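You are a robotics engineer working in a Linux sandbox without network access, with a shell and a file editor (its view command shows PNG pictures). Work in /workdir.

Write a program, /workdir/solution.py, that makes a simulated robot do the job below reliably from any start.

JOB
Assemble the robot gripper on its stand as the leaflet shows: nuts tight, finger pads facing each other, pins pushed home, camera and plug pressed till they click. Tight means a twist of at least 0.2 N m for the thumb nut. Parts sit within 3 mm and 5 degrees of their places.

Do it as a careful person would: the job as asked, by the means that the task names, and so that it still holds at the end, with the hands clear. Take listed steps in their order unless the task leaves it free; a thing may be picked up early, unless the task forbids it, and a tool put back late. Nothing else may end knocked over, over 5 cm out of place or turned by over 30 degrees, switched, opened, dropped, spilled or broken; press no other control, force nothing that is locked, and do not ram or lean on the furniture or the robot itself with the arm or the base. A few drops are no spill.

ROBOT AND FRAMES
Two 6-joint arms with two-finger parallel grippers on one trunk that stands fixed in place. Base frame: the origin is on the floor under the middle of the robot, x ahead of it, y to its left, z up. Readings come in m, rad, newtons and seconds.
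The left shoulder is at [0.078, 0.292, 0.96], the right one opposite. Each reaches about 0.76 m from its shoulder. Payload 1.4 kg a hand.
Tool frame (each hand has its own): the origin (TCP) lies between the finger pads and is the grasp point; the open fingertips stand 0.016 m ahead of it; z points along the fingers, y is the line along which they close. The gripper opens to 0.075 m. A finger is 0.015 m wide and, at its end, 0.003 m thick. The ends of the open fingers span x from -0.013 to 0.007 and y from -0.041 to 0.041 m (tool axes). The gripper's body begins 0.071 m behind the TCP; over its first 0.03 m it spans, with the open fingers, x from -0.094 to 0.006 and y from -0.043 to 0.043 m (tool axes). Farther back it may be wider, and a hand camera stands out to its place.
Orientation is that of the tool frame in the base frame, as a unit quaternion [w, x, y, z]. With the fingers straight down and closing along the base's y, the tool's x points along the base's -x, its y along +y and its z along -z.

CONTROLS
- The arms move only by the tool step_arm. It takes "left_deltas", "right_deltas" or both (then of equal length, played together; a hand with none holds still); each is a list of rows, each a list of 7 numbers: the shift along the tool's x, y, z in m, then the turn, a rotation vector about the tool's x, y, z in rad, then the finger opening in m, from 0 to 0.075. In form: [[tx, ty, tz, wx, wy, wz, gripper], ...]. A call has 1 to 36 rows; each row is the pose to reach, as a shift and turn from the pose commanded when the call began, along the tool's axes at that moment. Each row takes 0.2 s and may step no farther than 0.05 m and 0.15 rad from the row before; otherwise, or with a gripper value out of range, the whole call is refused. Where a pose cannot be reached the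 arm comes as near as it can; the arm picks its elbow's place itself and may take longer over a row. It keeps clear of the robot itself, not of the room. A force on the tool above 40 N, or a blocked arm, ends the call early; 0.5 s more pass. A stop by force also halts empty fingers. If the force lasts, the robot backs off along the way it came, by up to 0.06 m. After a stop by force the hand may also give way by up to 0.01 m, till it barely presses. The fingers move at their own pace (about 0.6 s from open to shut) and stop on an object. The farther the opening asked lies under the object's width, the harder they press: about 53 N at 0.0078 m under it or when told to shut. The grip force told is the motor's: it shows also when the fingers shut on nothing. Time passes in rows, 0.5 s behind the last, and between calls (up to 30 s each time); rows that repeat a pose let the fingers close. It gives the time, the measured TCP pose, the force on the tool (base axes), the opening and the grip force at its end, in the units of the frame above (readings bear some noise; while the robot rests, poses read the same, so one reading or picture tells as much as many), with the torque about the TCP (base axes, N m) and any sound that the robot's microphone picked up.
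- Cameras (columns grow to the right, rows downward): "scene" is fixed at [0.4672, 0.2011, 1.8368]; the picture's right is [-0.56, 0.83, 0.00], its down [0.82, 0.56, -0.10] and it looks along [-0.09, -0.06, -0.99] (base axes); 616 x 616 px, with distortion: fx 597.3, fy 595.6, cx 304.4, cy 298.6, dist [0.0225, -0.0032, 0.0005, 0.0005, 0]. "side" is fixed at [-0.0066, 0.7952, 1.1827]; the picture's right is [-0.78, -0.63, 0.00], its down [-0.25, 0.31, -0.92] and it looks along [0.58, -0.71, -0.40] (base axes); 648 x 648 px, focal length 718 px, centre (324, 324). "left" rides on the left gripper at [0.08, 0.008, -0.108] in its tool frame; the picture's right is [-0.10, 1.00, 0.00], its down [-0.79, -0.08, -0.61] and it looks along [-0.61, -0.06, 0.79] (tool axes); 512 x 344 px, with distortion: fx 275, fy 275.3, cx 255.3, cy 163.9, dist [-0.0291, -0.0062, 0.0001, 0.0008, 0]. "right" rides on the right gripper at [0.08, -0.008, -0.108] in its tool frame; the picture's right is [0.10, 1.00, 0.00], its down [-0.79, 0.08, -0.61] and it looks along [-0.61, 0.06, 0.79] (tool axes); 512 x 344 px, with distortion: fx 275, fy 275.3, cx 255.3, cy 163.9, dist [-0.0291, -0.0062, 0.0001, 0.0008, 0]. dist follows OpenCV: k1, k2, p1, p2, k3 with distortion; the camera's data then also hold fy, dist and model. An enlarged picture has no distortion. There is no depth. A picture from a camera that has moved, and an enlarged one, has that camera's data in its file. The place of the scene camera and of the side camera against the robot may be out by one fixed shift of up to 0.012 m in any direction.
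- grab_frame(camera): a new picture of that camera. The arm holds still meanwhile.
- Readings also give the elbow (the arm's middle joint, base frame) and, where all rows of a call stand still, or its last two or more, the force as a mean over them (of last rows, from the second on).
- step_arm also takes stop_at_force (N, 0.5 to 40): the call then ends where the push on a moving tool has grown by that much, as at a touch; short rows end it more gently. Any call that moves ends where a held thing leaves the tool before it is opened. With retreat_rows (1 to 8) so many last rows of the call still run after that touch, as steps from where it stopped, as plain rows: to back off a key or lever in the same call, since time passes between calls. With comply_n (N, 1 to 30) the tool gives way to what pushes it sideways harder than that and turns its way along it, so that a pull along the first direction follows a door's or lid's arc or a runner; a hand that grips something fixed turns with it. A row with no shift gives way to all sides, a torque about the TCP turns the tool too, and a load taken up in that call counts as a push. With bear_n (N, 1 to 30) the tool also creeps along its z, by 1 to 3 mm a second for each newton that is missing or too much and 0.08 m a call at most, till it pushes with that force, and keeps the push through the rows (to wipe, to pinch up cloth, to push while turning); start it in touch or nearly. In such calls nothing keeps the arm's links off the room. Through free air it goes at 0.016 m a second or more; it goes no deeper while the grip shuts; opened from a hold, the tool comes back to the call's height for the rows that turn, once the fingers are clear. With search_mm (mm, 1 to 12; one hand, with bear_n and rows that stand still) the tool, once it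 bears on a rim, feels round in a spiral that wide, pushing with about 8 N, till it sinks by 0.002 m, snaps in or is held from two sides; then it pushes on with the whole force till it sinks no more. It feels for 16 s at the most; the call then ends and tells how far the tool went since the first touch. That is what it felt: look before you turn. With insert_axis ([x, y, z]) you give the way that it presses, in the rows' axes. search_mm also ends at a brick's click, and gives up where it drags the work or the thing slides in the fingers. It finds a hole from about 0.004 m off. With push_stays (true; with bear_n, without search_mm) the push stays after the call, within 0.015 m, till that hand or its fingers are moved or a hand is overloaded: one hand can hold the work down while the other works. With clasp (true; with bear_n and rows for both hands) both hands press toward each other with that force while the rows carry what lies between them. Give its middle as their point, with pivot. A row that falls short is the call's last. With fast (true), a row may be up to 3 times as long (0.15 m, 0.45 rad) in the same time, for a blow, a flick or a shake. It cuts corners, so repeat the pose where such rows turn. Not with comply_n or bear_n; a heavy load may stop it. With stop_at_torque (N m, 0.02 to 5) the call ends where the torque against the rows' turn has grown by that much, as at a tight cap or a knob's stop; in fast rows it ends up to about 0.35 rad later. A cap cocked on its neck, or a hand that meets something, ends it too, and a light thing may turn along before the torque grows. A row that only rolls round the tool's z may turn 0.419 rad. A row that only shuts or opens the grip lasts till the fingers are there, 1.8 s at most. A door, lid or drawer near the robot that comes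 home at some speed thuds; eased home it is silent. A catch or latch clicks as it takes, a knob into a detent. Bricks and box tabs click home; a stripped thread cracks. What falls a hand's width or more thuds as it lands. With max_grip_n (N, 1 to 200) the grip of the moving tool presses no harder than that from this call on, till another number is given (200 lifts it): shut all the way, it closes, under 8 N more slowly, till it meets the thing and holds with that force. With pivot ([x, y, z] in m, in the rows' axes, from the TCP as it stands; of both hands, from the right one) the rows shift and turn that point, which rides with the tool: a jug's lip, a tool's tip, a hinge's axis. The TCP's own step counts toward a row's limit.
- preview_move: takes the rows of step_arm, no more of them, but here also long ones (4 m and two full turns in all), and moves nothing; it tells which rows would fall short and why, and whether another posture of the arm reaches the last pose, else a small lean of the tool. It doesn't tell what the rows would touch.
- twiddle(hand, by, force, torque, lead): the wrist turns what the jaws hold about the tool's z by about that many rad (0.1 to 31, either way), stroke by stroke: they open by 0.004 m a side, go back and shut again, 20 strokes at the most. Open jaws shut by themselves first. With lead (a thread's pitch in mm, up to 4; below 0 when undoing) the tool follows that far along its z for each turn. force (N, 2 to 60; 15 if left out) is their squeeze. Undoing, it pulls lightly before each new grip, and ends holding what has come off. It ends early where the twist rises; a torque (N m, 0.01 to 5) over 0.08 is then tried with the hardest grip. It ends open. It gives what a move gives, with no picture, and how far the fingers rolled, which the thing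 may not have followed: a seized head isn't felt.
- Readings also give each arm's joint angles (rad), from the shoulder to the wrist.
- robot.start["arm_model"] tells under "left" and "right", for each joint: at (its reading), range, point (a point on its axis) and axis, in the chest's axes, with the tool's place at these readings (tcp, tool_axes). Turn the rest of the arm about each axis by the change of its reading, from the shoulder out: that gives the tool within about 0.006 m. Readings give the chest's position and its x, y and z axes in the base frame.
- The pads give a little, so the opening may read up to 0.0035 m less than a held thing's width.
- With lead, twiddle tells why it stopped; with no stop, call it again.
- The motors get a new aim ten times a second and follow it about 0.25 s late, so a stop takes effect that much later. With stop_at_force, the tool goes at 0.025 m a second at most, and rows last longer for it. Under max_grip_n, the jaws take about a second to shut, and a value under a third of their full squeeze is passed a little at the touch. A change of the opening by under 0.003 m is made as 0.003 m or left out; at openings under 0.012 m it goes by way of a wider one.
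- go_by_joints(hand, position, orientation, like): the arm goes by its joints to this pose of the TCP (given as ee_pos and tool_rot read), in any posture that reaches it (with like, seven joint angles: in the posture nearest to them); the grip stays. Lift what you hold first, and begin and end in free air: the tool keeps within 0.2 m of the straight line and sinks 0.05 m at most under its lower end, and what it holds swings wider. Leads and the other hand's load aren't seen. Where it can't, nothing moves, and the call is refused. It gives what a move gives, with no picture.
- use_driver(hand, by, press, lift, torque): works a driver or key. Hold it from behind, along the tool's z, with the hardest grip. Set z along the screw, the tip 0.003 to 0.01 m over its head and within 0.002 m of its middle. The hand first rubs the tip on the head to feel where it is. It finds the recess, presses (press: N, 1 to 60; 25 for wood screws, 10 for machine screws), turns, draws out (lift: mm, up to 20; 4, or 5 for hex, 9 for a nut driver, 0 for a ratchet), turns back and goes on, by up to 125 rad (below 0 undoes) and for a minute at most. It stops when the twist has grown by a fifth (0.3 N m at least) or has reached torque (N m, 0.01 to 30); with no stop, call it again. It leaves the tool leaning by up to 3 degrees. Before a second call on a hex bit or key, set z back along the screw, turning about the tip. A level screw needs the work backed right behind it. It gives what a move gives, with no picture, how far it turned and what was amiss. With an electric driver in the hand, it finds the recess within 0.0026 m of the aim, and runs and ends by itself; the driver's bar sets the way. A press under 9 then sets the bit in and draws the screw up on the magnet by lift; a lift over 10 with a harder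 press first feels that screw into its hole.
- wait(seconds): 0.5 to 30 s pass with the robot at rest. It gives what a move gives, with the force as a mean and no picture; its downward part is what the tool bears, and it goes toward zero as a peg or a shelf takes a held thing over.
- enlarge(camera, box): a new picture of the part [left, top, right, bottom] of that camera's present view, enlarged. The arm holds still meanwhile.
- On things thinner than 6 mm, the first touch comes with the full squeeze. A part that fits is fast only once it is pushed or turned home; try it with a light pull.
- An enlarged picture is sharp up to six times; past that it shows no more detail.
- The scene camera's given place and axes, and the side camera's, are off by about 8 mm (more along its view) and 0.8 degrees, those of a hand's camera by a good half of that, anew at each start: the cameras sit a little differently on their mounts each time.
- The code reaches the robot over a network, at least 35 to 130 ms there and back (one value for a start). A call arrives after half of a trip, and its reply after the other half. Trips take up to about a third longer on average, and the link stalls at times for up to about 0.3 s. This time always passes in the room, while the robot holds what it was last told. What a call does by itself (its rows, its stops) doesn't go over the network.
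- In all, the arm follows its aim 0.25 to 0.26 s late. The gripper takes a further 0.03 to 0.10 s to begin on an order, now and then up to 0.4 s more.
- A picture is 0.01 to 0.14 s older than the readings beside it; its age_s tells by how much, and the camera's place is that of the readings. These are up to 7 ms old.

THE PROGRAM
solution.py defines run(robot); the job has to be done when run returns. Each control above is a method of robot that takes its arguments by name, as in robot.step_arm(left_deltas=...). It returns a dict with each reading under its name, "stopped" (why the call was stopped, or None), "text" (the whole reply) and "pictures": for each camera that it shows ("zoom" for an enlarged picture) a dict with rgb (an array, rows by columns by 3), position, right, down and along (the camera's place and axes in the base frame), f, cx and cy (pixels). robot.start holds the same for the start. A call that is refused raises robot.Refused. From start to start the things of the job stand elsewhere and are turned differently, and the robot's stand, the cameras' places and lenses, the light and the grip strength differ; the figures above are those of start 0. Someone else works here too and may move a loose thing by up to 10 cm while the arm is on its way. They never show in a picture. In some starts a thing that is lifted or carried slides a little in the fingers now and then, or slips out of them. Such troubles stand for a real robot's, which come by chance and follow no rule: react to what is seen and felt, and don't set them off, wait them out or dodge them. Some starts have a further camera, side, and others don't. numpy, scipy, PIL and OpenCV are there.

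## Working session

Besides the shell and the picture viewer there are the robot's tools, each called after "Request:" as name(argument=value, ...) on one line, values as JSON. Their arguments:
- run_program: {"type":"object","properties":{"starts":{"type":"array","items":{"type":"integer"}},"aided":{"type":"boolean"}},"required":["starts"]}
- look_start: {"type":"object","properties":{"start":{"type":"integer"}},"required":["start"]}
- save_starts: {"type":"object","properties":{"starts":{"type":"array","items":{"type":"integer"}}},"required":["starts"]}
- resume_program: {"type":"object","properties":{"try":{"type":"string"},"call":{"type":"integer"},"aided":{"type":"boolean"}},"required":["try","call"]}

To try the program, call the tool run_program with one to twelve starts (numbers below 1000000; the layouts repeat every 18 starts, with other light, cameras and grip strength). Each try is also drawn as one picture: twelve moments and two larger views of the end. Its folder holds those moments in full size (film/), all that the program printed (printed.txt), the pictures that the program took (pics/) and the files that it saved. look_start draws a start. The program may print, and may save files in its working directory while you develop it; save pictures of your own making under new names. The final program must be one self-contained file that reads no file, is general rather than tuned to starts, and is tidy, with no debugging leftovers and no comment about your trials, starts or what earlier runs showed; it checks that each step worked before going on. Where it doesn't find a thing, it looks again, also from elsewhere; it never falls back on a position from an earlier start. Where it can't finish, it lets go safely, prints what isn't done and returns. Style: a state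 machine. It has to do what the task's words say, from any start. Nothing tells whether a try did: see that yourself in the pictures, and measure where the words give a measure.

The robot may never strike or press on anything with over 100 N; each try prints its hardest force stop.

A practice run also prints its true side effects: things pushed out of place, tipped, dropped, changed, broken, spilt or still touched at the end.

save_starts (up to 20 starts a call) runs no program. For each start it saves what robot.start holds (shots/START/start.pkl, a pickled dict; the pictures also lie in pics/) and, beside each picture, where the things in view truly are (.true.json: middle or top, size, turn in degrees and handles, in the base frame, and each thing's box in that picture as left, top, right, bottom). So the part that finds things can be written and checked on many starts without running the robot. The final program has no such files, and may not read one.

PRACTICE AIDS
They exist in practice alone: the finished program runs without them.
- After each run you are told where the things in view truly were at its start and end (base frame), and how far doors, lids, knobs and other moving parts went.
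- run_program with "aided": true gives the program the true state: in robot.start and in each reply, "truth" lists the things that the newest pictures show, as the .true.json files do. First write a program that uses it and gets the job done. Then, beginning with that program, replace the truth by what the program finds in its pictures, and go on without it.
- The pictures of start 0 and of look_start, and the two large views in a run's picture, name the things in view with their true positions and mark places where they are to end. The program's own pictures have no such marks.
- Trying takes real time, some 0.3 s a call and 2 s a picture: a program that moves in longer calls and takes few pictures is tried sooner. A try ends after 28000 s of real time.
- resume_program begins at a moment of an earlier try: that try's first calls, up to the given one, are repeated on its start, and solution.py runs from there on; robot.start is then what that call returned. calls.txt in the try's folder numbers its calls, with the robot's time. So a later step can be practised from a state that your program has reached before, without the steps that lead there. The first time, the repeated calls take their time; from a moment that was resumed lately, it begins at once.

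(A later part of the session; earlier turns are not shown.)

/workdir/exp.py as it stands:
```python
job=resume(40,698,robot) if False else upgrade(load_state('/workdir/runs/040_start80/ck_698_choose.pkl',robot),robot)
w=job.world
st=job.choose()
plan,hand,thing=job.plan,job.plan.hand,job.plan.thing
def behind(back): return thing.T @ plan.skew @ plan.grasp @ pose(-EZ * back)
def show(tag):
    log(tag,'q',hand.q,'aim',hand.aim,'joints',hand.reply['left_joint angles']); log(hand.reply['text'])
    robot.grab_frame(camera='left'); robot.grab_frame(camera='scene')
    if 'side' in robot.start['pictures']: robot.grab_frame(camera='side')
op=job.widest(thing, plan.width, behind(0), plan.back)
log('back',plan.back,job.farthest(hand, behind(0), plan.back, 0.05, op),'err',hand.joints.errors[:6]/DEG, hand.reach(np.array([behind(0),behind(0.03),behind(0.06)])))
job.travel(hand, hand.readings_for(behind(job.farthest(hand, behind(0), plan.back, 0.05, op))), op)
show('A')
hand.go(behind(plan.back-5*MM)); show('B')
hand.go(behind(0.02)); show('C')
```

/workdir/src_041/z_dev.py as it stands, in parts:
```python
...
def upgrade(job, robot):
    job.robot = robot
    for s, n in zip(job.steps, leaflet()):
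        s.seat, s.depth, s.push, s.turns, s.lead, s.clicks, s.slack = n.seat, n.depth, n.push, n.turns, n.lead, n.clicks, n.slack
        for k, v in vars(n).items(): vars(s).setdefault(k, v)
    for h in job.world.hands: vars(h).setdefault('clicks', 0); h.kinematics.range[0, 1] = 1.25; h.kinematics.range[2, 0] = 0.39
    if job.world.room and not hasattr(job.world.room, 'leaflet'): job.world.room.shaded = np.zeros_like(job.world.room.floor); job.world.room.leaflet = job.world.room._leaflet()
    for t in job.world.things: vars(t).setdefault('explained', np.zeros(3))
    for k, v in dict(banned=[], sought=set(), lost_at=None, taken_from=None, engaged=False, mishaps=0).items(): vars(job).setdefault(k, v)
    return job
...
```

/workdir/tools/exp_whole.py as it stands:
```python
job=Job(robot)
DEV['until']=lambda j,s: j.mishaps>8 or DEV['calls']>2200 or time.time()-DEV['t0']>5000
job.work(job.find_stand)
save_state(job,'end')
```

```bash
cd /workdir; export OMP_NUM_THREADS=1; sed -i "s/dict(banned=\[\], sought=set(),/dict(banned=[], scouted=[], sought=set(),/" src/z_dev.py; head -12 tools/dev.py; cp tools/exp_whole.py exp.py; tools/build.sh; time python3 tools/plans.py 040_start72 039_start55 040_start74 039_start57 040_start76 040_start77 039_start60 040_start79 040_start80 040_start81 039_start64 040_start83 040_start84 039_start67 040_start86 039_start69 040_start88 040_start89 2>&1 | cut -c1-200
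```

```text
import pickle,sys,time,json,glob
sys.path.insert(0,'/workdir/tools')
from mont import mont
for _f in sorted(glob.glob('/workdir/src/[a-y]_*.py')): exec(compile(open(_f).read(),_f,'exec'))
np.set_printoptions(precision=3,suppress=True,linewidth=200)
def draw(pic,fits,scale=1,gamma=0.7):
    im=cv2.resize((255*(pic.raw/255.)**gamma).astype(np.uint8),None,fx=scale,fy=scale,interpolation=cv2.INTER_CUBIC)
    for f in fits:
        s,M=f.sight,f.M
        if not len(s.X): continue
        uv,n=s.project(M)
        w=s.misses(M,1.5)[1] if s.found is not None else np.ones(len(uv))
2947 solution.py
040_start72 plat 2l; brac 2l; body 0l; nut 1l; nut 16r~(9s); fing 38l~(11s); fing 15l~; pin 4r; pin 14r; came 13l~(6s); plug 16r(8s)
039_start55 plat 2r; brac 2r; body 0l; nut 8r~(7s); nut 6r~(8s); fing 0l; fing 5l; pin 3r; pin 3r; came 19l~(7s); plug 6r
040_start74 plat 2r; brac 2r; body 0r; nut 3l(5s); nut 3l(5s); fing 7l~(4s); fing 6l; pin 3r; pin 3r; came 20r~(10s); plug 22r~(17s)
039_start57 plat 7r; brac 3r; body 1l; nut 4l; nut 8r~(5s); fing 16l~; fing 5l; pin 3r; pin 3r; came 11l~(4s); plug 5l
040_start76 plat 2l; brac 2l; body 0l; nut 2l(6s); nut 2l(5s); fing 0l; fing inf; pin 3l; pin 9l; came 33l~(22s); plug 17r~w33(7s)
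040_start77 plat 2l; brac 8r~; body 0l; nut inf(11s); nut 1l(6s); fing 2l; fing 5l~; pin 16r~; pin 3l; came 14l~(6s); plug 14r~w33(8s)
039_start60 plat 2r; brac 2r; body 7l~; nut 3l(10s); nut 3l; fing 2l; fing 4r~; pin 3r; pin 3r; came 10r~; plug 16r~w33(5s)
040_start79 plat 2l; brac 13r~; body 0l; nut 8r~(5s); nut 3l(6s); fing 1l; fing 1l; pin 3r; pin 3l; came inf(6s); plug 6r
040_start80 plat 2l; brac 2l; body 0l; nut 1l; nut 1l(4s); fing 2r; fing 0l; pin 3l; pin 3l; came 16l~(5s); plug 11r~
040_start81 plat 8l~; brac 2r; body 1l; nut inf(8s); nut 11r(7s); fing 5r; fing 2r; pin 4r; pin 2r; came 24l~(8s); plug 10r~(9s)
039_start64 plat 2r; brac 2r; body 0l; nut 2l; nut 2l(6s); fing 5l~; fing 10l; pin 12r~(6s); pin 4r; came 15l~(6s); plug 5l
040_start83 plat 2l; brac 3l; body 0l; nut 4l(6s); nut 4l; fing 0l; fing 6l~; pin 3l; pin 9r~; came 18l~(4s); plug 18r~w33
040_start84 plat 3l; brac 8r~; body 0l; nut 4l; nut 4l; fing 1l; fing 0l; pin 3r; pin 7r; came 9l~; plug 4l
039_start67 plat 2l; brac 5l; body 0l; nut 17l(6s); nut 2l(5s); fing 2l; fing 0l; pin 3l; pin 6r; came 20l~(6s); plug 14l~(17s)
040_start86 plat 2l; brac 2l; body 0l; nut 2l(5s); nut 2l(6s); fing 0l; fing 0l; pin 3r; pin 8r~; came 15l~(7s); plug 11r~(7s)
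039_start69 plat 2r; brac 2r; body 0l; nut 6r~(9s); nut 2l; fing 0l; fing 0l; pin 8r~; pin 3r; came 19l~(5s); plug 9l~(10s)
040_start88 plat 3r; brac 2r; body 1l; nut 4l; nut 4l; fing 11l; fing 1l; pin 3r; pin 12r~; came 12r~(5s); plug 24r~w33(5s)
040_start89 plat 8l~; brac 3r; body 1l; nut inf(7s); nut 17l~(8s); fing 1r; fing 1l; pin 2r; pin 8r; came 10r~; plug 10r~(4s)
real	8m48.525s
user	8m39.643s
sys	0m0.595s
```

Request:
run_program(starts=[116,110,134,111,118,119,123,117,113,125,114,128])

```text
start 116: the program ran to its end; ended at 1308 s after 1193 calls; force stops 0; side effects: none; picture: runs/043_start116/film.png
truly, at the start (base frame, m): spacer plate middle [0.362, 0.294, 0.726], turned 92.0 degrees; camera bracket middle [0.383, -0.097, 0.725], turned -95.0 degrees; gripper body middle [0.634, 0.39, 0.753], turned 14.0 degrees; padded finger middle [0.461, 0.309, 0.754], turned 50.0 degrees; lock pin middle [0.561, -0.031, 0.727], turned -109.0 degrees; padded finger middle [0.559, 0.081, 0.754], turned -107.0 degrees; lock pin middle [0.49, -0.049, 0.727], turned -95.0 degrees; thumb nut middle [0.381, 0.024, 0.733], turned 177.0 degrees; thumb nut middle [0.454, 0.227, 0.733], turned 86.0 degrees; wrist camera middle [0.558, 0.165, 0.736], turned -156.0 degrees; link plug middle [0.54, -0.187, 0.727], turned -83.0 degrees; stem middle [0.38, -0.335, 0.744], turned -90.0 degrees; pop shield middle [0.5, -0.309, 0.812], turned -90.0 degrees; shock cradle middle [0.39, -0.255, 0.74], turned -90.0 degrees; cast foot middle [0.458, -0.44, 0.735], turned -90.0 degrees; microphone body middle [0.385, -0.645, 0.755], turned -90.0 degrees
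truly, at the end (base frame, m): spacer plate middle [0.485, 0.11, 0.768], turned 90.0 degrees; camera bracket middle [0.458, 0.11, 0.779], turned -90.0 degrees; gripper body middle [0.485, 0.11, 0.817], turned -90.0 degrees; padded finger middle [0.485, 0.125, 0.864], turned -89.0 degrees; lock pin middle [0.474, 0.127, 0.84], turned -90.0 degrees; padded finger middle [0.485, 0.094, 0.864], turned 90.0 degrees; lock pin middle [0.474, 0.093, 0.84], turned -90.0 degrees; thumb nut middle [0.485, 0.167, 0.805], turned -16.0 degrees; thumb nut middle [0.485, 0.053, 0.805], turned -139.0 degrees; wrist camera middle [0.429, 0.11, 0.795], turned -90.0 degrees; link plug middle [0.429, 0.095, 0.818], turned -93.0 degrees; stem middle [0.38, -0.335, 0.744], turned -90.0 degrees; shock cradle middle [0.39, -0.255, 0.74], turned -90.0 degrees; pop shield middle [0.5, -0.309, 0.812], turned -90.0 degrees; cast foot middle [0.458, -0.44, 0.735], turned -90.0 degrees; microphone body middle [0.385, -0.645, 0.755], turned -90.0 degrees
The spacer plate is in its seat.
The camera bracket is in its seat.
The gripper body is in its seat.
The thumb nut is in its seat.
The thumb nut is in its seat.
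Mishap in bring: the padded finger has shifted in the jaws
The padded finger is in its seat.
The padded finger is in its seat.
The lock pin is in its seat.
The lock pin is in its seat.
The wrist camera is in its seat.
The link plug is in its seat.

start 110: the program ran to its end; ended at 1230 s after 1087 calls; force stops 0; side effects: none; picture: runs/043_start110/film.png
truly, at the start (base frame, m): spacer plate middle [0.364, 0.095, 0.726], turned 73.0 degrees; camera bracket middle [0.386, -0.244, 0.725], turned -86.0 degrees; gripper body middle [0.457, 0.095, 0.753], turned -85.0 degrees; padded finger middle [0.556, -0.079, 0.754], turned 114.0 degrees; lock pin middle [0.492, -0.224, 0.727], turned -93.0 degrees; padded finger middle [0.404, 0.221, 0.754], turned 11.0 degrees; lock pin middle [0.518, -0.277, 0.727], turned -71.0 degrees; thumb nut middle [0.348, -0.073, 0.733], turned 34.0 degrees; thumb nut middle [0.366, -0.139, 0.733], turned 160.0 degrees; wrist camera middle [0.41, -0.045, 0.736], turned -174.0 degrees; link plug middle [0.41, -0.389, 0.727], turned -44.0 degrees; shock cradle middle [0.39, -0.455, 0.74], turned -90.0 degrees; pop shield middle [0.5, -0.509, 0.812], turned -90.0 degrees; battery middle [0.5, -0.443, 0.749], turned -90.0 degrees; stem middle [0.38, -0.535, 0.744], turned -90.0 degrees; leaflet middle [0.658, -0.198, 0.867], turned -91.0 degrees
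truly, at the end (base frame, m): spacer plate middle [0.485, -0.09, 0.768], turned 90.0 degrees; camera bracket middle [0.458, -0.09, 0.779], turned -90.0 degrees; gripper body middle [0.485, -0.09, 0.817], turned -90.0 degrees; padded finger middle [0.485, -0.106, 0.864], turned 90.0 degrees; lock pin middle [0.474, -0.073, 0.84], turned -90.0 degrees; padded finger middle [0.485, -0.075, 0.864], turned -90.0 degrees; lock pin middle [0.474, -0.107, 0.84], turned -90.0 degrees; thumb nut middle [0.485, -0.147, 0.805], turned 138.0 degrees; thumb nut middle [0.485, -0.033, 0.805], turned 98.0 degrees; wrist camera middle [0.429, -0.09, 0.795], turned -90.0 degrees; link plug middle [0.429, -0.105, 0.818], turned -140.0 degrees; shock cradle middle [0.39, -0.455, 0.74], turned -90.0 degrees; stem middle [0.38, -0.535, 0.744], turned -90.0 degrees; pop shield middle [0.5, -0.509, 0.812], turned -90.0 degrees; battery middle [0.5, -0.443, 0.749], turned -90.0 degrees
The spacer plate is in its seat.
The camera bracket is in its seat.
The gripper body is in its seat.
The thumb nut is in its seat.
The thumb nut is in its seat.
The padded finger is in its seat.
The padded finger is in its seat.
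The lock pin is in its seat.
The lock pin is in its seat.
The wrist camera is in its seat.
The link plug is in its seat.

start 134: the program ran to its end; ended at 1348 s after 1311 calls; force stops 0; side effects: none; picture: runs/043_start134/film.png
truly, at the start (base frame, m): spacer plate middle [0.362, 0.294, 0.726], turned 92.0 degrees; camera bracket middle [0.383, -0.097, 0.725], turned -95.0 degrees; gripper body middle [0.634, 0.39, 0.753], turned 14.0 degrees; padded finger middle [0.461, 0.309, 0.754], turned 50.0 degrees; lock pin middle [0.561, -0.031, 0.727], turned -109.0 degrees; padded finger middle [0.559, 0.081, 0.754], turned -107.0 degrees; lock pin middle [0.49, -0.049, 0.727], turned -95.0 degrees; thumb nut middle [0.381, 0.024, 0.733], turned 177.0 degrees; thumb nut middle [0.454, 0.227, 0.733], turned 86.0 degrees; wrist camera middle [0.558, 0.165, 0.736], turned -156.0 degrees; link plug middle [0.54, -0.187, 0.727], turned -83.0 degrees; stem middle [0.38, -0.335, 0.744], turned -90.0 degrees; pop shield middle [0.5, -0.309, 0.812], turned -90.0 degrees; shock cradle middle [0.39, -0.255, 0.74], turned -90.0 degrees; cast foot middle [0.458, -0.44, 0.735], turned -90.0 degrees; microphone body middle [0.385, -0.645, 0.755], turned -90.0 degrees
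truly, at the end (base frame, m): spacer plate middle [0.485, 0.11, 0.768], turned 90.0 degrees; camera bracket middle [0.458, 0.11, 0.779], turned -90.0 degrees; gripper body middle [0.485, 0.11, 0.817], turned -90.0 degrees; padded finger middle [0.486, 0.125, 0.864], turned -90.0 degrees; lock pin middle [0.474, 0.127, 0.84], turned -90.0 degrees; padded finger middle [0.486, 0.094, 0.864], turned 90.0 degrees; lock pin middle [0.474, 0.093, 0.84], turned -89.0 degrees; thumb nut middle [0.485, 0.167, 0.805], turned 2.0 degrees; thumb nut middle [0.485, 0.053, 0.805], turned -141.0 degrees; wrist camera middle [0.429, 0.11, 0.795], turned -90.0 degrees; link plug middle [0.429, 0.094, 0.818], turned -119.0 degrees; stem middle [0.38, -0.335, 0.744], turned -90.0 degrees; shock cradle middle [0.39, -0.255, 0.74], turned -90.0 degrees; pop shield middle [0.5, -0.309, 0.812], turned -90.0 degrees; cast foot middle [0.458, -0.44, 0.735], turned -90.0 degrees; microphone body middle [0.385, -0.645, 0.755], turned -90.0 degrees
The spacer plate is in its seat.
The camera bracket is in its seat.
The gripper body is in its seat.
The thumb nut is in its seat.
The thumb nut is in its seat.
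The padded finger is in its seat.
The padded finger is in its seat.
The lock pin is in its seat.
The lock pin is in its seat.
The wrist camera is in its seat.
The link plug is in its seat.

start 111: the program ran to its end; ended at 1170 s after 1190 calls; force stops 0; side effects: none; picture: runs/043_start111/film.png
truly, at the start (base frame, m): spacer plate middle [0.408, 0.185, 0.726], turned -85.0 degrees; camera bracket middle [0.443, -0.254, 0.725], turned 58.0 degrees; gripper body middle [0.507, 0.2, 0.753], turned 68.0 degrees; padded finger middle [0.532, 0.092, 0.754], turned 54.0 degrees; lock pin middle [0.59, -0.187, 0.727], turned -93.0 degrees; padded finger middle [0.71, 0.271, 0.754], turned -116.0 degrees; lock pin middle [0.567, -0.235, 0.727], turned -76.0 degrees; thumb nut middle [0.607, -0.108, 0.733], turned 84.0 degrees; thumb nut middle [0.486, -0.139, 0.733], turned 4.0 degrees; wrist camera middle [0.428, 0.017, 0.736], turned -177.0 degrees; link plug middle [0.468, 0.074, 0.727], turned 126.0 degrees; shock cradle middle [0.44, -0.405, 0.74], turned -90.0 degrees; battery middle [0.55, -0.393, 0.749], turned -90.0 degrees; stem middle [0.43, -0.485, 0.744], turned -90.0 degrees; pop shield middle [0.55, -0.459, 0.812], turned -90.0 degrees; leaflet middle [0.707, -0.053, 0.867], turned -91.0 degrees
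truly, at the end (base frame, m): spacer plate middle [0.535, -0.04, 0.768], turned -90.0 degrees; camera bracket middle [0.508, -0.04, 0.779], turned -90.0 degrees; gripper body middle [0.535, -0.04, 0.817], turned 90.0 degrees; padded finger middle [0.535, -0.056, 0.864], turned 90.0 degrees; lock pin middle [0.524, -0.023, 0.84], turned -90.0 degrees; padded finger middle [0.535, -0.025, 0.864], turned -90.0 degrees; lock pin middle [0.524, -0.057, 0.84], turned -90.0 degrees; thumb nut middle [0.535, -0.097, 0.805], turned 29.0 degrees; thumb nut middle [0.535, 0.017, 0.805], turned -54.0 degrees; wrist camera middle [0.479, -0.04, 0.795], turned -90.0 degrees; link plug middle [0.479, -0.055, 0.818], turned -152.0 degrees; stem middle [0.43, -0.485, 0.744], turned -90.0 degrees; shock cradle middle [0.44, -0.405, 0.74], turned -90.0 degrees; water bottle middle [0.53, 0.55, 0.95], turned -90.0 degrees
The spacer plate is in its seat.
Mishap in take: the camera bracket has left the hand
The camera bracket is in its seat.
The gripper body is in its seat.
The thumb nut is in its seat.
The thumb nut is in its seat.
The padded finger is in its seat.
The padded finger is in its seat.
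The lock pin is in its seat.
The lock pin is in its seat.
The wrist camera is in its seat.
The link plug is in its seat.

start 118: the program ran to its end; ended at 1329 s after 1257 calls; force stops 0; side effects: none; picture: runs/043_start118/film.png
truly, at the start (base frame, m): spacer plate middle [0.364, 0.149, 0.726], turned -87.0 degrees; camera bracket middle [0.364, -0.193, 0.725], turned -127.0 degrees; gripper body middle [0.445, 0.155, 0.753], turned -91.0 degrees; padded finger middle [0.337, 0.298, 0.754], turned -155.0 degrees; lock pin middle [0.496, -0.071, 0.727], turned -84.0 degrees; padded finger middle [0.552, 0.019, 0.754], turned 91.0 degrees; lock pin middle [0.547, -0.127, 0.727], turned -86.0 degrees; thumb nut middle [0.395, -0.013, 0.733], turned -71.0 degrees; thumb nut middle [0.557, 0.07, 0.733], turned -162.0 degrees; wrist camera middle [0.613, 0.314, 0.736], turned 33.0 degrees; link plug middle [0.486, -0.134, 0.727], turned 161.0 degrees; stem middle [0.38, -0.435, 0.744], turned -90.0 degrees; shock cradle middle [0.39, -0.355, 0.74], turned -90.0 degrees; pop shield middle [0.5, -0.409, 0.812], turned -90.0 degrees; cast foot middle [0.458, -0.54, 0.735], turned -90.0 degrees; battery middle [0.5, -0.343, 0.749], turned -90.0 degrees
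truly, at the end (base frame, m): spacer plate middle [0.485, 0.01, 0.768], turned -90.0 degrees; camera bracket middle [0.458, 0.01, 0.779], turned -90.0 degrees; gripper body middle [0.485, 0.01, 0.817], turned -90.0 degrees; padded finger middle [0.485, 0.025, 0.864], turned -90.0 degrees; lock pin middle [0.474, 0.027, 0.84], turned -90.0 degrees; padded finger middle [0.485, -0.006, 0.864], turned 90.0 degrees; lock pin middle [0.474, -0.007, 0.84], turned -90.0 degrees; thumb nut middle [0.485, -0.047, 0.805], turned -38.0 degrees; thumb nut middle [0.485, 0.067, 0.805], turned 153.0 degrees; wrist camera middle [0.429, 0.01, 0.795], turned -90.0 degrees; link plug middle [0.429, -0.005, 0.818], turned -148.0 degrees; stem middle [0.38, -0.435, 0.744], turned -90.0 degrees; shock cradle middle [0.39, -0.355, 0.74], turned -90.0 degrees; pop shield middle [0.5, -0.409, 0.812], turned -90.0 degrees; cast foot middle [0.458, -0.54, 0.735], turned -90.0 degrees; battery middle [0.5, -0.343, 0.749], turned -90.0 degrees
The spacer plate is in its seat.
The camera bracket is in its seat.
The gripper body is in its seat.
The thumb nut is in its seat.
The thumb nut is in its seat.
The padded finger is in its seat.
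The padded finger is in its seat.
The lock pin is in its seat.
The lock pin is in its seat.
The wrist camera is in its seat.
The link plug is in its seat.

start 119: the program ran to its end; ended at 1313 s after 1213 calls; force stops 0; side effects: none; picture: runs/043_start119/film.png
truly, at the start (base frame, m): spacer plate middle [0.398, 0.362, 0.726], turned -87.0 degrees; camera bracket middle [0.438, -0.014, 0.725], turned 7.0 degrees; gripper body middle [0.485, 0.35, 0.753], turned -90.0 degrees; padded finger middle [0.624, 0.201, 0.754], turned 80.0 degrees; lock pin middle [0.555, 0.03, 0.727], turned -99.0 degrees; padded finger middle [0.401, 0.112, 0.754], turned -45.0 degrees; lock pin middle [0.61, -0.016, 0.727], turned -76.0 degrees; thumb nut middle [0.555, 0.247, 0.733], turned 2.0 degrees; thumb nut middle [0.511, -0.107, 0.733], turned 125.0 degrees; wrist camera middle [0.661, 0.447, 0.736], turned 50.0 degrees; link plug middle [0.596, -0.111, 0.727], turned 32.0 degrees; shock cradle middle [0.44, -0.205, 0.74], turned -90.0 degrees; stem middle [0.43, -0.285, 0.744], turned -90.0 degrees; pop shield middle [0.55, -0.259, 0.812], turned -90.0 degrees; battery middle [0.55, -0.193, 0.749], turned -90.0 degrees; leaflet middle [0.719, 0.16, 0.867], turned -90.0 degrees
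truly, at the end (base frame, m): spacer plate middle [0.535, 0.16, 0.768], turned -90.0 degrees; camera bracket middle [0.508, 0.16, 0.779], turned -90.0 degrees; gripper body middle [0.535, 0.16, 0.817], turned -90.0 degrees; padded finger middle [0.535, 0.144, 0.864], turned 90.0 degrees; lock pin middle [0.524, 0.177, 0.84], turned -90.0 degrees; padded finger middle [0.535, 0.175, 0.864], turned -90.0 degrees; lock pin middle [0.524, 0.143, 0.84], turned -90.0 degrees; thumb nut middle [0.535, 0.217, 0.805], turned -21.0 degrees; thumb nut middle [0.535, 0.103, 0.805], turned 151.0 degrees; wrist camera middle [0.479, 0.16, 0.795], turned -90.0 degrees; link plug middle [0.479, 0.145, 0.818], turned -177.0 degrees; stem middle [0.43, -0.285, 0.744], turned -90.0 degrees; microphone body middle [0.435, -0.595, 0.755], turned -90.0 degrees
The spacer plate is in its seat.
The camera bracket is in its seat.
The gripper body is in its seat.
The thumb nut is in its seat.
The thumb nut is in its seat.
The padded finger is in its seat.
The padded finger is in its seat.
The lock pin is in its seat.
The lock pin is in its seat.
The wrist camera is in its seat.
The link plug is in its seat.

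start 123: the program ran to its end; ended at 1554 s after 1571 calls; force stops 0; side effects: none; picture: runs/043_start123/film.png
truly, at the start (base frame, m): spacer plate middle [0.405, 0.116, 0.726], turned -174.0 degrees; camera bracket middle [0.394, -0.278, 0.725], turned -112.0 degrees; gripper body middle [0.471, 0.242, 0.753], turned 71.0 degrees; padded finger middle [0.398, 0.26, 0.754], turned -16.0 degrees; lock pin middle [0.423, -0.16, 0.727], turned -95.0 degrees; padded finger middle [0.579, 0.06, 0.754], turned -37.0 degrees; lock pin middle [0.536, -0.155, 0.727], turned -122.0 degrees; thumb nut middle [0.564, -0.092, 0.733], turned 50.0 degrees; thumb nut middle [0.375, -0.101, 0.733], turned 129.0 degrees; wrist camera middle [0.619, 0.257, 0.736], turned -167.0 degrees; link plug middle [0.338, -0.029, 0.727], turned 28.0 degrees; shock cradle middle [0.39, -0.405, 0.74], turned -90.0 degrees; battery middle [0.5, -0.393, 0.749], turned -90.0 degrees; leaflet middle [0.671, -0.031, 0.867], turned -89.0 degrees; pop shield middle [0.5, -0.459, 0.812], turned -90.0 degrees; stem middle [0.38, -0.485, 0.744], turned -90.0 degrees
truly, at the end (base frame, m): spacer plate middle [0.485, -0.04, 0.768], turned -90.0 degrees; camera bracket middle [0.458, -0.04, 0.779], turned -90.0 degrees; gripper body middle [0.485, -0.04, 0.817], turned -90.0 degrees; padded finger middle [0.485, -0.056, 0.864], turned 90.0 degrees; lock pin middle [0.474, -0.023, 0.84], turned -90.0 degrees; padded finger middle [0.485, -0.025, 0.864], turned -90.0 degrees; lock pin middle [0.474, -0.057, 0.84], turned -90.0 degrees; thumb nut middle [0.485, 0.017, 0.805], turned -150.0 degrees; thumb nut middle [0.485, -0.097, 0.805], turned 134.0 degrees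; wrist camera middle [0.429, -0.04, 0.795], turned -90.0 degrees; link plug middle [0.429, -0.056, 0.818], turned -176.0 degrees; bottle cap middle [0.48, 0.55, 1.048], turned -90.0 degrees; water bottle middle [0.48, 0.55, 0.95], turned -90.0 degrees; shock cradle middle [0.39, -0.405, 0.74], turned -90.0 degrees; stem middle [0.38, -0.485, 0.744], turned -90.0 degrees; pop shield middle [0.5, -0.459, 0.812], turned -90.0 degrees
The spacer plate is in its seat.
The camera bracket is in its seat.
The gripper body is in its seat.
The thumb nut is in its seat.
The thumb nut is in its seat.
The padded finger is in its seat.
The padded finger is in its seat.
The lock pin is in its seat.
The lock pin is in its seat.
The wrist camera is in its seat.
The link plug is in its seat.

start 117: the program ran to its end; ended at 1414 s after 1297 calls; force stops 0; side effects: none; picture: runs/043_start117/film.png
truly, at the start (base frame, m): spacer plate middle [0.56, 0.106, 0.726], turned -131.0 degrees; camera bracket middle [0.303, -0.209, 0.725], turned 47.0 degrees; gripper body middle [0.612, 0.041, 0.753], turned -134.0 degrees; padded finger middle [0.448, -0.028, 0.754], turned 76.0 degrees; lock pin middle [0.432, -0.256, 0.727], turned -155.0 degrees; padded finger middle [0.517, -0.153, 0.76], turned 45.0 degrees; lock pin middle [0.409, -0.171, 0.727], turned -150.0 degrees; thumb nut middle [0.402, -0.053, 0.733], turned -106.0 degrees; thumb nut middle [0.559, -0.076, 0.733], turned 96.0 degrees; wrist camera middle [0.721, 0.109, 0.736], turned 55.0 degrees; link plug middle [0.465, -0.226, 0.727], turned -70.0 degrees; battery middle [0.252, -0.384, 0.749], turned -135.0 degrees; pop shield middle [0.206, -0.431, 0.812], turned -135.0 degrees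; shock cradle middle [0.166, -0.315, 0.74], turned -135.0 degrees; leaflet middle [0.614, -0.254, 0.867], turned -137.0 degrees; stem middle [0.103, -0.364, 0.744], turned -135.0 degrees
truly, at the end (base frame, m): spacer plate middle [0.491, -0.124, 0.768], turned 45.0 degrees; camera bracket middle [0.472, -0.105, 0.779], turned -135.0 degrees; gripper body middle [0.491, -0.123, 0.817], turned -135.0 degrees; padded finger middle [0.502, -0.113, 0.864], turned -135.0 degrees; lock pin middle [0.495, -0.103, 0.84], turned -135.0 degrees; padded finger middle [0.48, -0.134, 0.864], turned 45.0 degrees; lock pin middle [0.471, -0.127, 0.84], turned -135.0 degrees; thumb nut middle [0.532, -0.083, 0.805], turned -37.0 degrees; thumb nut middle [0.451, -0.164, 0.805], turned 86.0 degrees; wrist camera middle [0.452, -0.084, 0.795], turned -135.0 degrees; link plug middle [0.441, -0.095, 0.818], turned 131.0 degrees; pop shield middle [0.206, -0.431, 0.812], turned -135.0 degrees; stem middle [0.103, -0.364, 0.744], turned -135.0 degrees; battery middle [0.252, -0.384, 0.749], turned -135.0 degrees; shock cradle middle [0.166, -0.315, 0.74], turned -135.0 degrees; leaflet middle [0.234, -0.644, 0.867], turned -135.0 degrees
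The spacer plate is in its seat.
The camera bracket is in its seat.
The gripper body is in its seat.
The thumb nut is in its seat.
The thumb nut is in its seat.
The padded finger is in its seat.
The padded finger is in its seat.
The lock pin is in its seat.
The lock pin is in its seat.
The wrist camera is in its seat.
The link plug is in its seat.

start 113: the program ran to its end; ended at 1353 s after 1264 calls; force stops 0; side effects: none; picture: runs/043_start113/film.png
truly, at the start (base frame, m): spacer plate middle [0.358, 0.192, 0.726], turned -88.0 degrees; camera bracket middle [0.412, -0.131, 0.725], turned 88.0 degrees; gripper body middle [0.432, 0.344, 0.753], turned -88.0 degrees; padded finger middle [0.397, 0.104, 0.729], turned 124.0 degrees; lock pin middle [0.418, -0.029, 0.727], turned -108.0 degrees; padded finger middle [0.563, 0.144, 0.754], turned 80.0 degrees; lock pin middle [0.549, 0.018, 0.727], turned -108.0 degrees; thumb nut middle [0.406, 0.041, 0.733], turned -100.0 degrees; thumb nut middle [0.546, 0.078, 0.733], turned -144.0 degrees; wrist camera middle [0.439, 0.23, 0.736], turned 156.0 degrees; link plug middle [0.542, -0.168, 0.727], turned -158.0 degrees; shock cradle middle [0.39, -0.255, 0.74], turned -90.0 degrees; pop shield middle [0.5, -0.309, 0.812], turned -90.0 degrees; battery middle [0.5, -0.243, 0.749], turned -90.0 degrees; stem middle [0.38, -0.335, 0.744], turned -90.0 degrees; leaflet middle [0.663, 0.15, 0.867], turned -89.0 degrees
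truly, at the end (base frame, m): spacer plate middle [0.485, 0.11, 0.768], turned -90.0 degrees; camera bracket middle [0.458, 0.11, 0.779], turned -90.0 degrees; gripper body middle [0.485, 0.11, 0.817], turned 90.0 degrees; padded finger middle [0.485, 0.125, 0.864], turned -90.0 degrees; lock pin middle [0.474, 0.127, 0.84], turned -90.0 degrees; padded finger middle [0.485, 0.094, 0.864], turned 90.0 degrees; lock pin middle [0.474, 0.093, 0.84], turned -90.0 degrees; thumb nut middle [0.485, 0.053, 0.805], turned -70.0 degrees; thumb nut middle [0.485, 0.167, 0.805], turned -64.0 degrees; wrist camera middle [0.429, 0.11, 0.795], turned -90.0 degrees; link plug middle [0.429, 0.095, 0.818], turned -124.0 degrees; stem middle [0.38, -0.335, 0.744], turned -90.0 degrees; shock cradle middle [0.39, -0.255, 0.74], turned -90.0 degrees; microphone body middle [0.385, -0.645, 0.755], turned -90.0 degrees; pop shield middle [0.5, -0.309, 0.812], turned -90.0 degrees; cast foot middle [0.458, -0.44, 0.735], turned -90.0 degrees
The spacer plate is in its seat.
The camera bracket is in its seat.
The gripper body is in its seat.
The thumb nut is in its seat.
The thumb nut is in its seat.
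The padded finger is in its seat.
The padded finger is in its seat.
The lock pin is in its seat.
The lock pin is in its seat.
The wrist camera is in its seat.
The link plug is in its seat.

start 125: the program ran to its end; ended at 1408 s after 1243 calls; force stops 0; side effects: none; picture: runs/043_start125/film.png
truly, at the start (base frame, m): spacer plate middle [0.55, 0.144, 0.726], turned -131.0 degrees; camera bracket middle [0.291, -0.183, 0.725], turned -136.0 degrees; gripper body middle [0.563, -0.009, 0.753], turned 33.0 degrees; padded finger middle [0.63, 0.082, 0.754], turned -121.0 degrees; lock pin middle [0.412, -0.155, 0.727], turned -145.0 degrees; padded finger middle [0.394, -0.076, 0.754], turned 29.0 degrees; lock pin middle [0.392, -0.229, 0.727], turned -133.0 degrees; thumb nut middle [0.482, 0.06, 0.733], turned 139.0 degrees; thumb nut middle [0.599, -0.125, 0.733], turned -115.0 degrees; wrist camera middle [0.435, 0.001, 0.736], turned -8.0 degrees; link plug middle [0.471, -0.226, 0.727], turned 15.0 degrees; pop shield middle [0.206, -0.431, 0.812], turned -135.0 degrees; battery middle [0.252, -0.384, 0.749], turned -135.0 degrees; shock cradle middle [0.166, -0.315, 0.74], turned -135.0 degrees; stem middle [0.103, -0.364, 0.744], turned -135.0 degrees; leaflet middle [0.621, -0.254, 0.867], turned -135.0 degrees
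truly, at the end (base frame, m): spacer plate middle [0.491, -0.124, 0.768], turned -135.0 degrees; camera bracket middle [0.473, -0.105, 0.779], turned -135.0 degrees; gripper body middle [0.492, -0.124, 0.817], turned 45.0 degrees; padded finger middle [0.503, -0.113, 0.864], turned -136.0 degrees; lock pin middle [0.472, -0.128, 0.84], turned -135.0 degrees; padded finger middle [0.481, -0.135, 0.864], turned 45.0 degrees; lock pin middle [0.496, -0.104, 0.84], turned -135.0 degrees; thumb nut middle [0.532, -0.083, 0.805], turned 127.0 degrees; thumb nut middle [0.451, -0.164, 0.805], turned -146.0 degrees; wrist camera middle [0.452, -0.084, 0.795], turned -135.0 degrees; link plug middle [0.441, -0.095, 0.818], turned -159.0 degrees; pop shield middle [0.206, -0.431, 0.812], turned -135.0 degrees; stem middle [0.103, -0.364, 0.744], turned -135.0 degrees; leaflet middle [0.232, -0.642, 0.867], turned -135.0 degrees; battery middle [0.252, -0.384, 0.749], turned -135.0 degrees; shock cradle middle [0.166, -0.315, 0.74], turned -135.0 degrees
The spacer plate is in its seat.
The camera bracket is in its seat.
The gripper body is in its seat.
The thumb nut is in its seat.
The thumb nut is in its seat.
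The padded finger is in its seat.
The padded finger is in its seat.
The lock pin is in its seat.
The lock pin is in its seat.
The wrist camera is in its seat.
The link plug is in its seat.

start 114: the program ran to its end; ended at 1404 s after 1306 calls; force stops 0; side effects: none; picture: runs/043_start114/film.png
truly, at the start (base frame, m): spacer plate middle [0.424, 0.075, 0.726], turned -91.0 degrees; camera bracket middle [0.405, -0.233, 0.725], turned 102.0 degrees; gripper body middle [0.497, 0.226, 0.753], turned 15.0 degrees; padded finger middle [0.482, -0.002, 0.754], turned -29.0 degrees; lock pin middle [0.523, -0.236, 0.727], turned -97.0 degrees; padded finger middle [0.563, -0.154, 0.754], turned 76.0 degrees; lock pin middle [0.547, -0.297, 0.727], turned -93.0 degrees; thumb nut middle [0.487, 0.087, 0.733], turned -68.0 degrees; thumb nut middle [0.398, -0.09, 0.733], turned 10.0 degrees; wrist camera middle [0.352, 0.096, 0.736], turned 93.0 degrees; link plug middle [0.686, -0.353, 0.727], turned 53.0 degrees; shock cradle middle [0.39, -0.455, 0.74], turned -90.0 degrees; battery middle [0.5, -0.443, 0.749], turned -90.0 degrees; pop shield middle [0.5, -0.509, 0.812], turned -90.0 degrees; stem middle [0.38, -0.535, 0.744], turned -90.0 degrees; leaflet middle [0.672, -0.042, 0.867], turned -90.0 degrees
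truly, at the end (base frame, m): spacer plate middle [0.485, -0.09, 0.768], turned -90.0 degrees; camera bracket middle [0.458, -0.09, 0.779], turned -90.0 degrees; gripper body middle [0.485, -0.09, 0.817], turned -90.0 degrees; padded finger middle [0.485, -0.105, 0.864], turned 90.0 degrees; lock pin middle [0.473, -0.107, 0.84], turned -90.0 degrees; padded finger middle [0.485, -0.075, 0.864], turned -90.0 degrees; lock pin middle [0.474, -0.073, 0.84], turned -90.0 degrees; thumb nut middle [0.485, -0.147, 0.805], turned -16.0 degrees; thumb nut middle [0.485, -0.033, 0.805], turned -88.0 degrees; wrist camera middle [0.429, -0.09, 0.795], turned -90.0 degrees; link plug middle [0.428, -0.105, 0.818], turned -176.0 degrees; water bottle middle [0.48, 0.5, 0.95], turned -90.0 degrees; shock cradle middle [0.39, -0.455, 0.74], turned -90.0 degrees; stem middle [0.38, -0.535, 0.744], turned -90.0 degrees; pop shield middle [0.5, -0.509, 0.812], turned -90.0 degrees; battery middle [0.5, -0.443, 0.749], turned -90.0 degrees
The spacer plate is in its seat.
The camera bracket is in its seat.
The gripper body is in its seat.
The thumb nut is in its seat.
The thumb nut is in its seat.
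The padded finger is in its seat.
The padded finger is in its seat.
The lock pin is in its seat.
The lock pin is in its seat.
The wrist camera is in its seat.
The link plug is in its seat.

start 128: the program ran to its end; ended at 1182 s after 1132 calls; force stops 0; side effects: none; picture: runs/043_start128/film.png
truly, at the start (base frame, m): spacer plate middle [0.364, 0.095, 0.726], turned 73.0 degrees; camera bracket middle [0.386, -0.244, 0.725], turned -86.0 degrees; gripper body middle [0.457, 0.095, 0.753], turned -85.0 degrees; padded finger middle [0.556, -0.079, 0.754], turned 114.0 degrees; lock pin middle [0.492, -0.224, 0.727], turned -93.0 degrees; padded finger middle [0.404, 0.221, 0.754], turned 11.0 degrees; lock pin middle [0.518, -0.277, 0.727], turned -71.0 degrees; thumb nut middle [0.348, -0.073, 0.733], turned 34.0 degrees; thumb nut middle [0.366, -0.139, 0.733], turned 160.0 degrees; wrist camera middle [0.41, -0.045, 0.736], turned -174.0 degrees; link plug middle [0.41, -0.389, 0.727], turned -44.0 degrees; shock cradle middle [0.39, -0.455, 0.74], turned -90.0 degrees; pop shield middle [0.5, -0.509, 0.812], turned -90.0 degrees; battery middle [0.5, -0.443, 0.749], turned -90.0 degrees; stem middle [0.38, -0.535, 0.744], turned -90.0 degrees; leaflet middle [0.658, -0.198, 0.867], turned -91.0 degrees
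truly, at the end (base frame, m): spacer plate middle [0.485, -0.09, 0.768], turned 90.0 degrees; camera bracket middle [0.458, -0.09, 0.779], turned -90.0 degrees; gripper body middle [0.485, -0.09, 0.817], turned -90.0 degrees; padded finger middle [0.485, -0.105, 0.864], turned 90.0 degrees; lock pin middle [0.474, -0.107, 0.84], turned -90.0 degrees; padded finger middle [0.485, -0.074, 0.864], turned -90.0 degrees; lock pin middle [0.474, -0.073, 0.84], turned -90.0 degrees; thumb nut middle [0.485, -0.147, 0.805], turned 149.0 degrees; thumb nut middle [0.485, -0.033, 0.805], turned 108.0 degrees; wrist camera middle [0.429, -0.09, 0.795], turned -89.0 degrees; link plug middle [0.43, -0.105, 0.818], turned 175.0 degrees; bottle cap middle [0.48, 0.5, 1.048], turned -90.0 degrees; water bottle middle [0.48, 0.5, 0.95], turned -90.0 degrees; shock cradle middle [0.39, -0.455, 0.74], turned -90.0 degrees; stem middle [0.38, -0.535, 0.744], turned -90.0 degrees; pop shield middle [0.5, -0.509, 0.812], turned -90.0 degrees
The spacer plate is in its seat.
The camera bracket is in its seat.
The gripper body is in its seat.
The thumb nut is in its seat.
The thumb nut is in its seat.
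The padded finger is in its seat.
The padded finger is in its seat.
The lock pin is in its seat.
The lock pin is in its seat.
The wrist camera is in its seat.
The link plug is in its seat.
```

```bash
cd /workdir; export OMP_NUM_THREADS=1; grep -n "PLUG" -B1 -A6 src/e_parts.py | head -50; python3 - <<'E'
import glob,cv2,numpy as np
fs=sorted(glob.glob('/workdir/runs/043_start110/ov/*plug*'))
print(len(fs))
sel=[fs[i] for i in np.linspace(0,len(fs)-1,6).astype(int)]
ims=[cv2.resize(cv2.imread(f),(512,344)) for f in sel]
cv2.imwrite('/workdir/v/a.png',np.vstack([np.hstack(ims[:3]),np.hstack(ims[3:])]))
E
python3 tools/st.py 43 | cut -c1-250
```

```text
125-              [(EX, 52, (0, 0, 13), 0), (EY, 32, (0, 0, 14), 0), (EZ, 40, (-7, 0, 11), 3)], [EY, -EY, EZ])
126:PLUG = Kind("link plug", plug_shape(), ORANGE, 1, 0, [EY], [EZ, -EZ],
127-            [(EX, 14.5, (0, 0, 22), 0), (EZ, 33, (0, 0, 16.5), 4)], [EY, EZ])
128-COLLAR = Shape().rod(20, 30.9, 31, METAL, ends=(0, 1), creases=(0, 1, 0))
129-OVER = turned(EX * math.pi, EZ * 15.5 * MM)
130:LOOKALIKES = [[BRACKET], [BODY], [TRAY, SPACER], [CAMERA], [PIN], [HOLDER, NUT], [PLUG], [FINGER]]
43
043_start110 SURVEY FIND282 | 461 came l19~ | 577 plat r2 p1 z0.1 | 640 brac r2 p1 z0.3 | 699 body r0 p1 z0.7 | 818 nut r2 p1 s39 z0.4 | 1261 nut l3 p1 s30 z0.6 | 1627 fing r1 p1 z-2.6 | 1696 fing r5 p2 z-0.7 | 1769 pin r3 p1 z1.0 | 1851 pin r3 p1 z0

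043_start111 SURVEY | 388 plat r7 p2 z0.4 | 466 brac r3 !the camera bracket has left the hand RECOVER FIND500 | 521 brac r4 p1 z0.5 | 580 body l1 p1 z0.4 | 672 nut l3 p1 s37 z0.2 | 1081 nut r3 p1 s36 z0.4 | 1489 fing l1 p1 z-0.5 | 1567 fing l16~ FIND

043_start113 SURVEY | 397 nut l6~ | 493 pin l9~ | 560 came l14~ | 622 plat l2 p1 z1.1 | 674 brac l8~ | 737 brac l2 p1 z0.6 | 801 body l0 p1 z1.3 | 903 nut l2 p1 s36 z0.6 | 1299 nut r4 p1 s37 z0.6 | 1709 fing l1 p1 z-0.1 | 1774 fing l2 p1 z-1.6 | 1847

043_start114 SURVEY FIND298 | 384 fing r5~ | 470 plat r2 p1 z1.0 | 530 brac r2 p1 z0.4 | 612 body l7~ | 678 body r0 p1 z0.6 | 823 nut r3 p1 s40 z0.7 | 1259 nut l3 p1 s28 z1.3 | 1603 fing r0 p1 z0.0 | 1702 fing r5 p2 z-0.2 | 1814 pin r3 p1 z0.9 | 1909

043_start116 SURVEY | 394 came l11~ | 479 plat l2 p1 z1.7 | 550 brac l2 p1 z0.2 | 611 body l0 p1 z1.2 | 722 nut l1 p1 s37 z0.4 | 1164 nut l4 p1 s49 z0.6 | 1597 fing l0 !the padded finger has shifted in the jaws RECOVER p1 z0.3 | 1672 fing l6~ | 1723 

043_start117 SURVEY FIND309 | 338 plat l8~ | 441 nut r21~ | 539 fing r4~ | 625 plat r2 p1 z1.1 | 684 brac r2 p1 z0.8 | 747 body l1 p1 z1.7 | 848 nut r2 p1 s33 z1.5 REGRIP s1 z1.5 | 1291 nut r13 p1 s77 z0.1 | 1766 fing r0 p1 z-0.0 | 1835 fing r3 p1 z0

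043_start118 SURVEY FIND293 | 486 plat l2 p1 z1.1 | 566 brac r2 p1 z0.3 | 629 body l0 p1 z1.1 | 744 nut l2 p1 s35 z0.7 | 1191 nut r2 p2 s36 z0.8 | 1584 fing l1 p6 z-0.2 | 1683 fing l6 p1 z0.2 | 1819 pin r4 p1 z1.2 | 1917 pin r12~ | 1953 pin r3 p1 z2.

043_start119 SURVEY | 309 plat l2 BACK_OFF FIND347 | 387 plat l2 p1 z0.9 | 445 brac l6 p1 z0.3 | 520 body l0 p1 z0.7 | 624 nut l4 p1 s39 z0.6 | 1061 nut r6 | 1106 nut r4 p1 s36 z0.1 | 1518 fing l0 p1 z-0.7 | 1587 fing l16~ BACK_OFF | 1618 fing l16~ |

043_start123 SURVEY FIND327 FIND371 | 856 plat r2 p1 z0.7 | 945 brac r2 p1 z0.5 | 1006 body l0 p1 z1.3 | 1156 nut r2 p1 s33 z0.6 | 1554 nut r6~ | 1601 nut l2 p1 s37 z0.6 | 2320 fing l0 p8 z-0.1 | 2423 fing l4~ | 2454 fing r0 p1 z-0.3 | 2528 pin r3 p1

043_start125 SURVEY | 297 plat l8~ | 436 nut r18~ | 531 pin r8~ | 629 plat r2 p1 z0.9 | 696 brac r2 p1 z0.2 | 752 body l1 p1 z1.1 | 877 nut r2 p1 s33 z0.8 | 1289 nut l15~ | 1345 nut l9 p1 s56 z0.1 | 1825 fing r0 p2 z-0.7 | 1901 fing l1 p1 z-0.4 | 197

043_start128 SURVEY FIND269 | 429 came l18~ | 528 plat r2 p1 z0.7 | 598 brac r2 p1 z0.6 | 658 body r0 p1 z1.0 | 767 nut r2 p1 s41 z0.4 | 1203 nut l3 p1 s29 z1.1 | 1550 fing r1 p1 z-0.4 | 1616 fing r5 p1 z-0.2 | 1683 pin r3 p1 z0.8 | 1766 pin r3 p1 z0

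043_start134 SURVEY FIND332 | 416 came l12~ | 487 plat l2 p1 z0.7 | 545 brac l2 p1 z0.9 | 602 body l0 p1 z1.3 | 748 nut l1 p1 s37 z0.3 | 1161 nut l3 p1 s45 z0.7 | 1559 fing l0 p1 z-0.2 | 1643 fing r6~ | 1692 fing l1 p1 z-0.4 | 1763 pin l3 p1 z1.6 | 1
```

View /workdir/v/a.png

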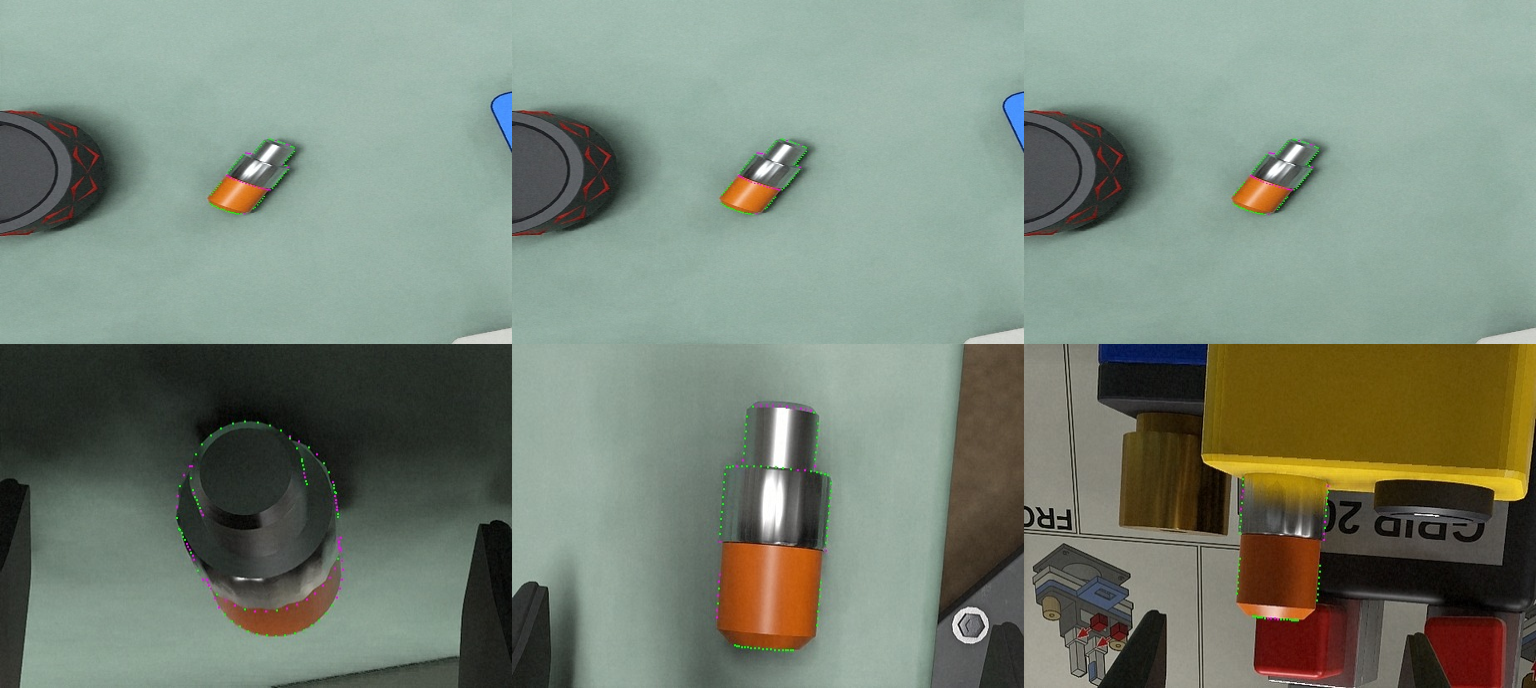

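```bash
cd /workdir; export OMP_NUM_THREADS=1; python3 - <<'E'
import glob,cv2,numpy as np
ims=[]
for r in (110,111,113):
    fs=sorted(glob.glob(f'/workdir/runs/043_start{r}/ov/*body*'))
    ims.append([cv2.resize(cv2.imread(f),(512,344)) for f in (fs[-1],fs[-6])])
cv2.imwrite('/workdir/v/a.png',np.vstack([np.hstack([i[k] for i in ims]) for k in (0,1)]))
E
python3 tools/st.py 43 | cut -c250-700; grep -h "at twist" runs/043_*/log.txt | awk '{print $6}' | tr -d ']' | sort -n | uniq -c | awk '{printf "%s:%s ",$2,$1}'; for r in runs/043_*; do echo -n "$(grep -c 'heard.*snap' $r/log.txt)/$(grep -c 'heard.*\(crack\|pop\|thud\)' $r/log.txt) "; done
```

```text
0.8 | 1932 came r7~ | 1985 came r2 p1 "snap z-0.1 | 2109 plug r23~ | 2149 plug r13~ | 2190 plug r4 p1 "snap z-0.7 FINISH2286 

D1602 | 1693 fing l1 p1 z-1.5 | 1765 pin r3 p1 z1.3 | 1851 pin r3 p1 z1.3 | 1934 came l6~ | 1982 came l2 p1 "snap z-0.0 | 2091 plug l5 p1 "snap z-0.5 FINISH2203 

7 pin l3 p1 z1.0 | 1930 pin l4 p1 z0.9 | 2014 came l6~ | 2056 came l2 p1 "snap z0.2 | 2158 plug r13~ | 2205 plug l4 p5 "snap z-0.6 FINISH2361 

9 pin r3 p1 z1.1 | 2004 came r10~ | 2051 came l6~ BACK_OFF FIND2079 | 2107 came r10~ | 2157 came l6~ | 2210 came l1 p1 "snap "pop "snap z0.1 | 2351 plug r15~ | 2386 plug r4 p1 "snap z-0.2 FINISH2484 

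 fing r1 p3 z-0.2 | 1804 pin l3 p1 z1.6 | 1892 pin l3 p1 z1.2 | 1979 came r6~ | 2029 came r1 p1 "snap z0.4 | 2131 plug r9~ | 2180 plug l4 p1 "snap z-0.4 FINISH2290 

0.1 | 1916 pin r2 p2 z0.2 | 1992 pin r4 p1 z0.2 | 2058 came l14~ | 2110 came r6~ | 2156 came r1 p1 "snap z0.1 | 2249 plug r10~ | 2281 plug r4 p2 "snap z-0.7 FINISH2374 

.2 REGRIP z0.8 | 2091 came l14~ | 2137 came r6~ | 2182 came r2 p1 "snap z0.2 | 2280 plug l5 p1 "snap z-0.8 FINISH2376 

| 1664 fing l1 p3 z-0.5 | 1749 pin l3 p1 z1.0 | 1838 pin l6 p1 z0.8 | 1922 came l16~ | 1964 came r6~ | 2012 came l2 p1 "snap z0.1 | 2119 plug r17~ | 2168 plug l5 p1 "snap z-0.7 FINISH2283 

1 z1.2 | 2595 pin r8~ | 2623 pin r3 p2 z1.0 | 2700 came l14~ | 2740 came l6~ | 2774 came l1 p1 "snap z0.2 | 2853 plug l9~ | 2894 plug l5 p1 "snap z-0.6 FINISH2988 

78 pin r2 p2 z0.3 | 2068 pin r2 p2 z0.3 | 2159 came r10~ | 2203 came l6~ | 2251 came r1 p1 "snap z0.1 | 2343 plug r10~ | 2381 plug r4 p1 "snap z-0.7 FINISH2465 

0.9 | 1841 came r6~ | 1890 came r2 BACK_OFF FIND1911 | 1926 came r5 p1 "snap z-0.1 | 2038 plug r21~ | 2076 plug r13~ | 2118 plug r4 p2 "snap z-0.6 FINISH2243 

1842 pin l3 BACK_OFF FIND1856 | 1889 pin r12~ | 1938 pin l3 p1 z1.0 | 2028 came r6~ | 2078 came r1 p1 "snap z0.2 | 2180 plug r9~ | 2218 plug l4 p1 z1.6 REGRIP "snap z-1.0 FINISH2394 

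-0.05:1 0.0:1 0.02:2 0.04:2 0.05:2 0.06:3 0.07:1 0.09:1 0.1:2 0.11:2 0.13:2 0.14:4 0.15:8 0.16:4 0.17:8 0.18:5 0.19:10 0.2:5 0.21:6 0.22:6 0.23:6 0.24:5 0.25:4 0.26:3 0.27:5 0.28:11 0.29:3 0.3:11 0.31:5 0.32:3 0.33:9 0.34:2 0.35:2 0.36:2 0.37:5 0.38:1 0.39:5 0.4:2 0.41:4 0.42:1 0.43:2 0.44:1 0.45:1 0.46:2 0.47:3 0.5:2 0.52:1 0.53:1 0.55:1 0.56:1 0.6:1 0.61:1 0.66:1 2/0 2/0 2/0 3/1 2/0 2/0 2/0 2/0 2/0 2/0 2/0 2/0 
```

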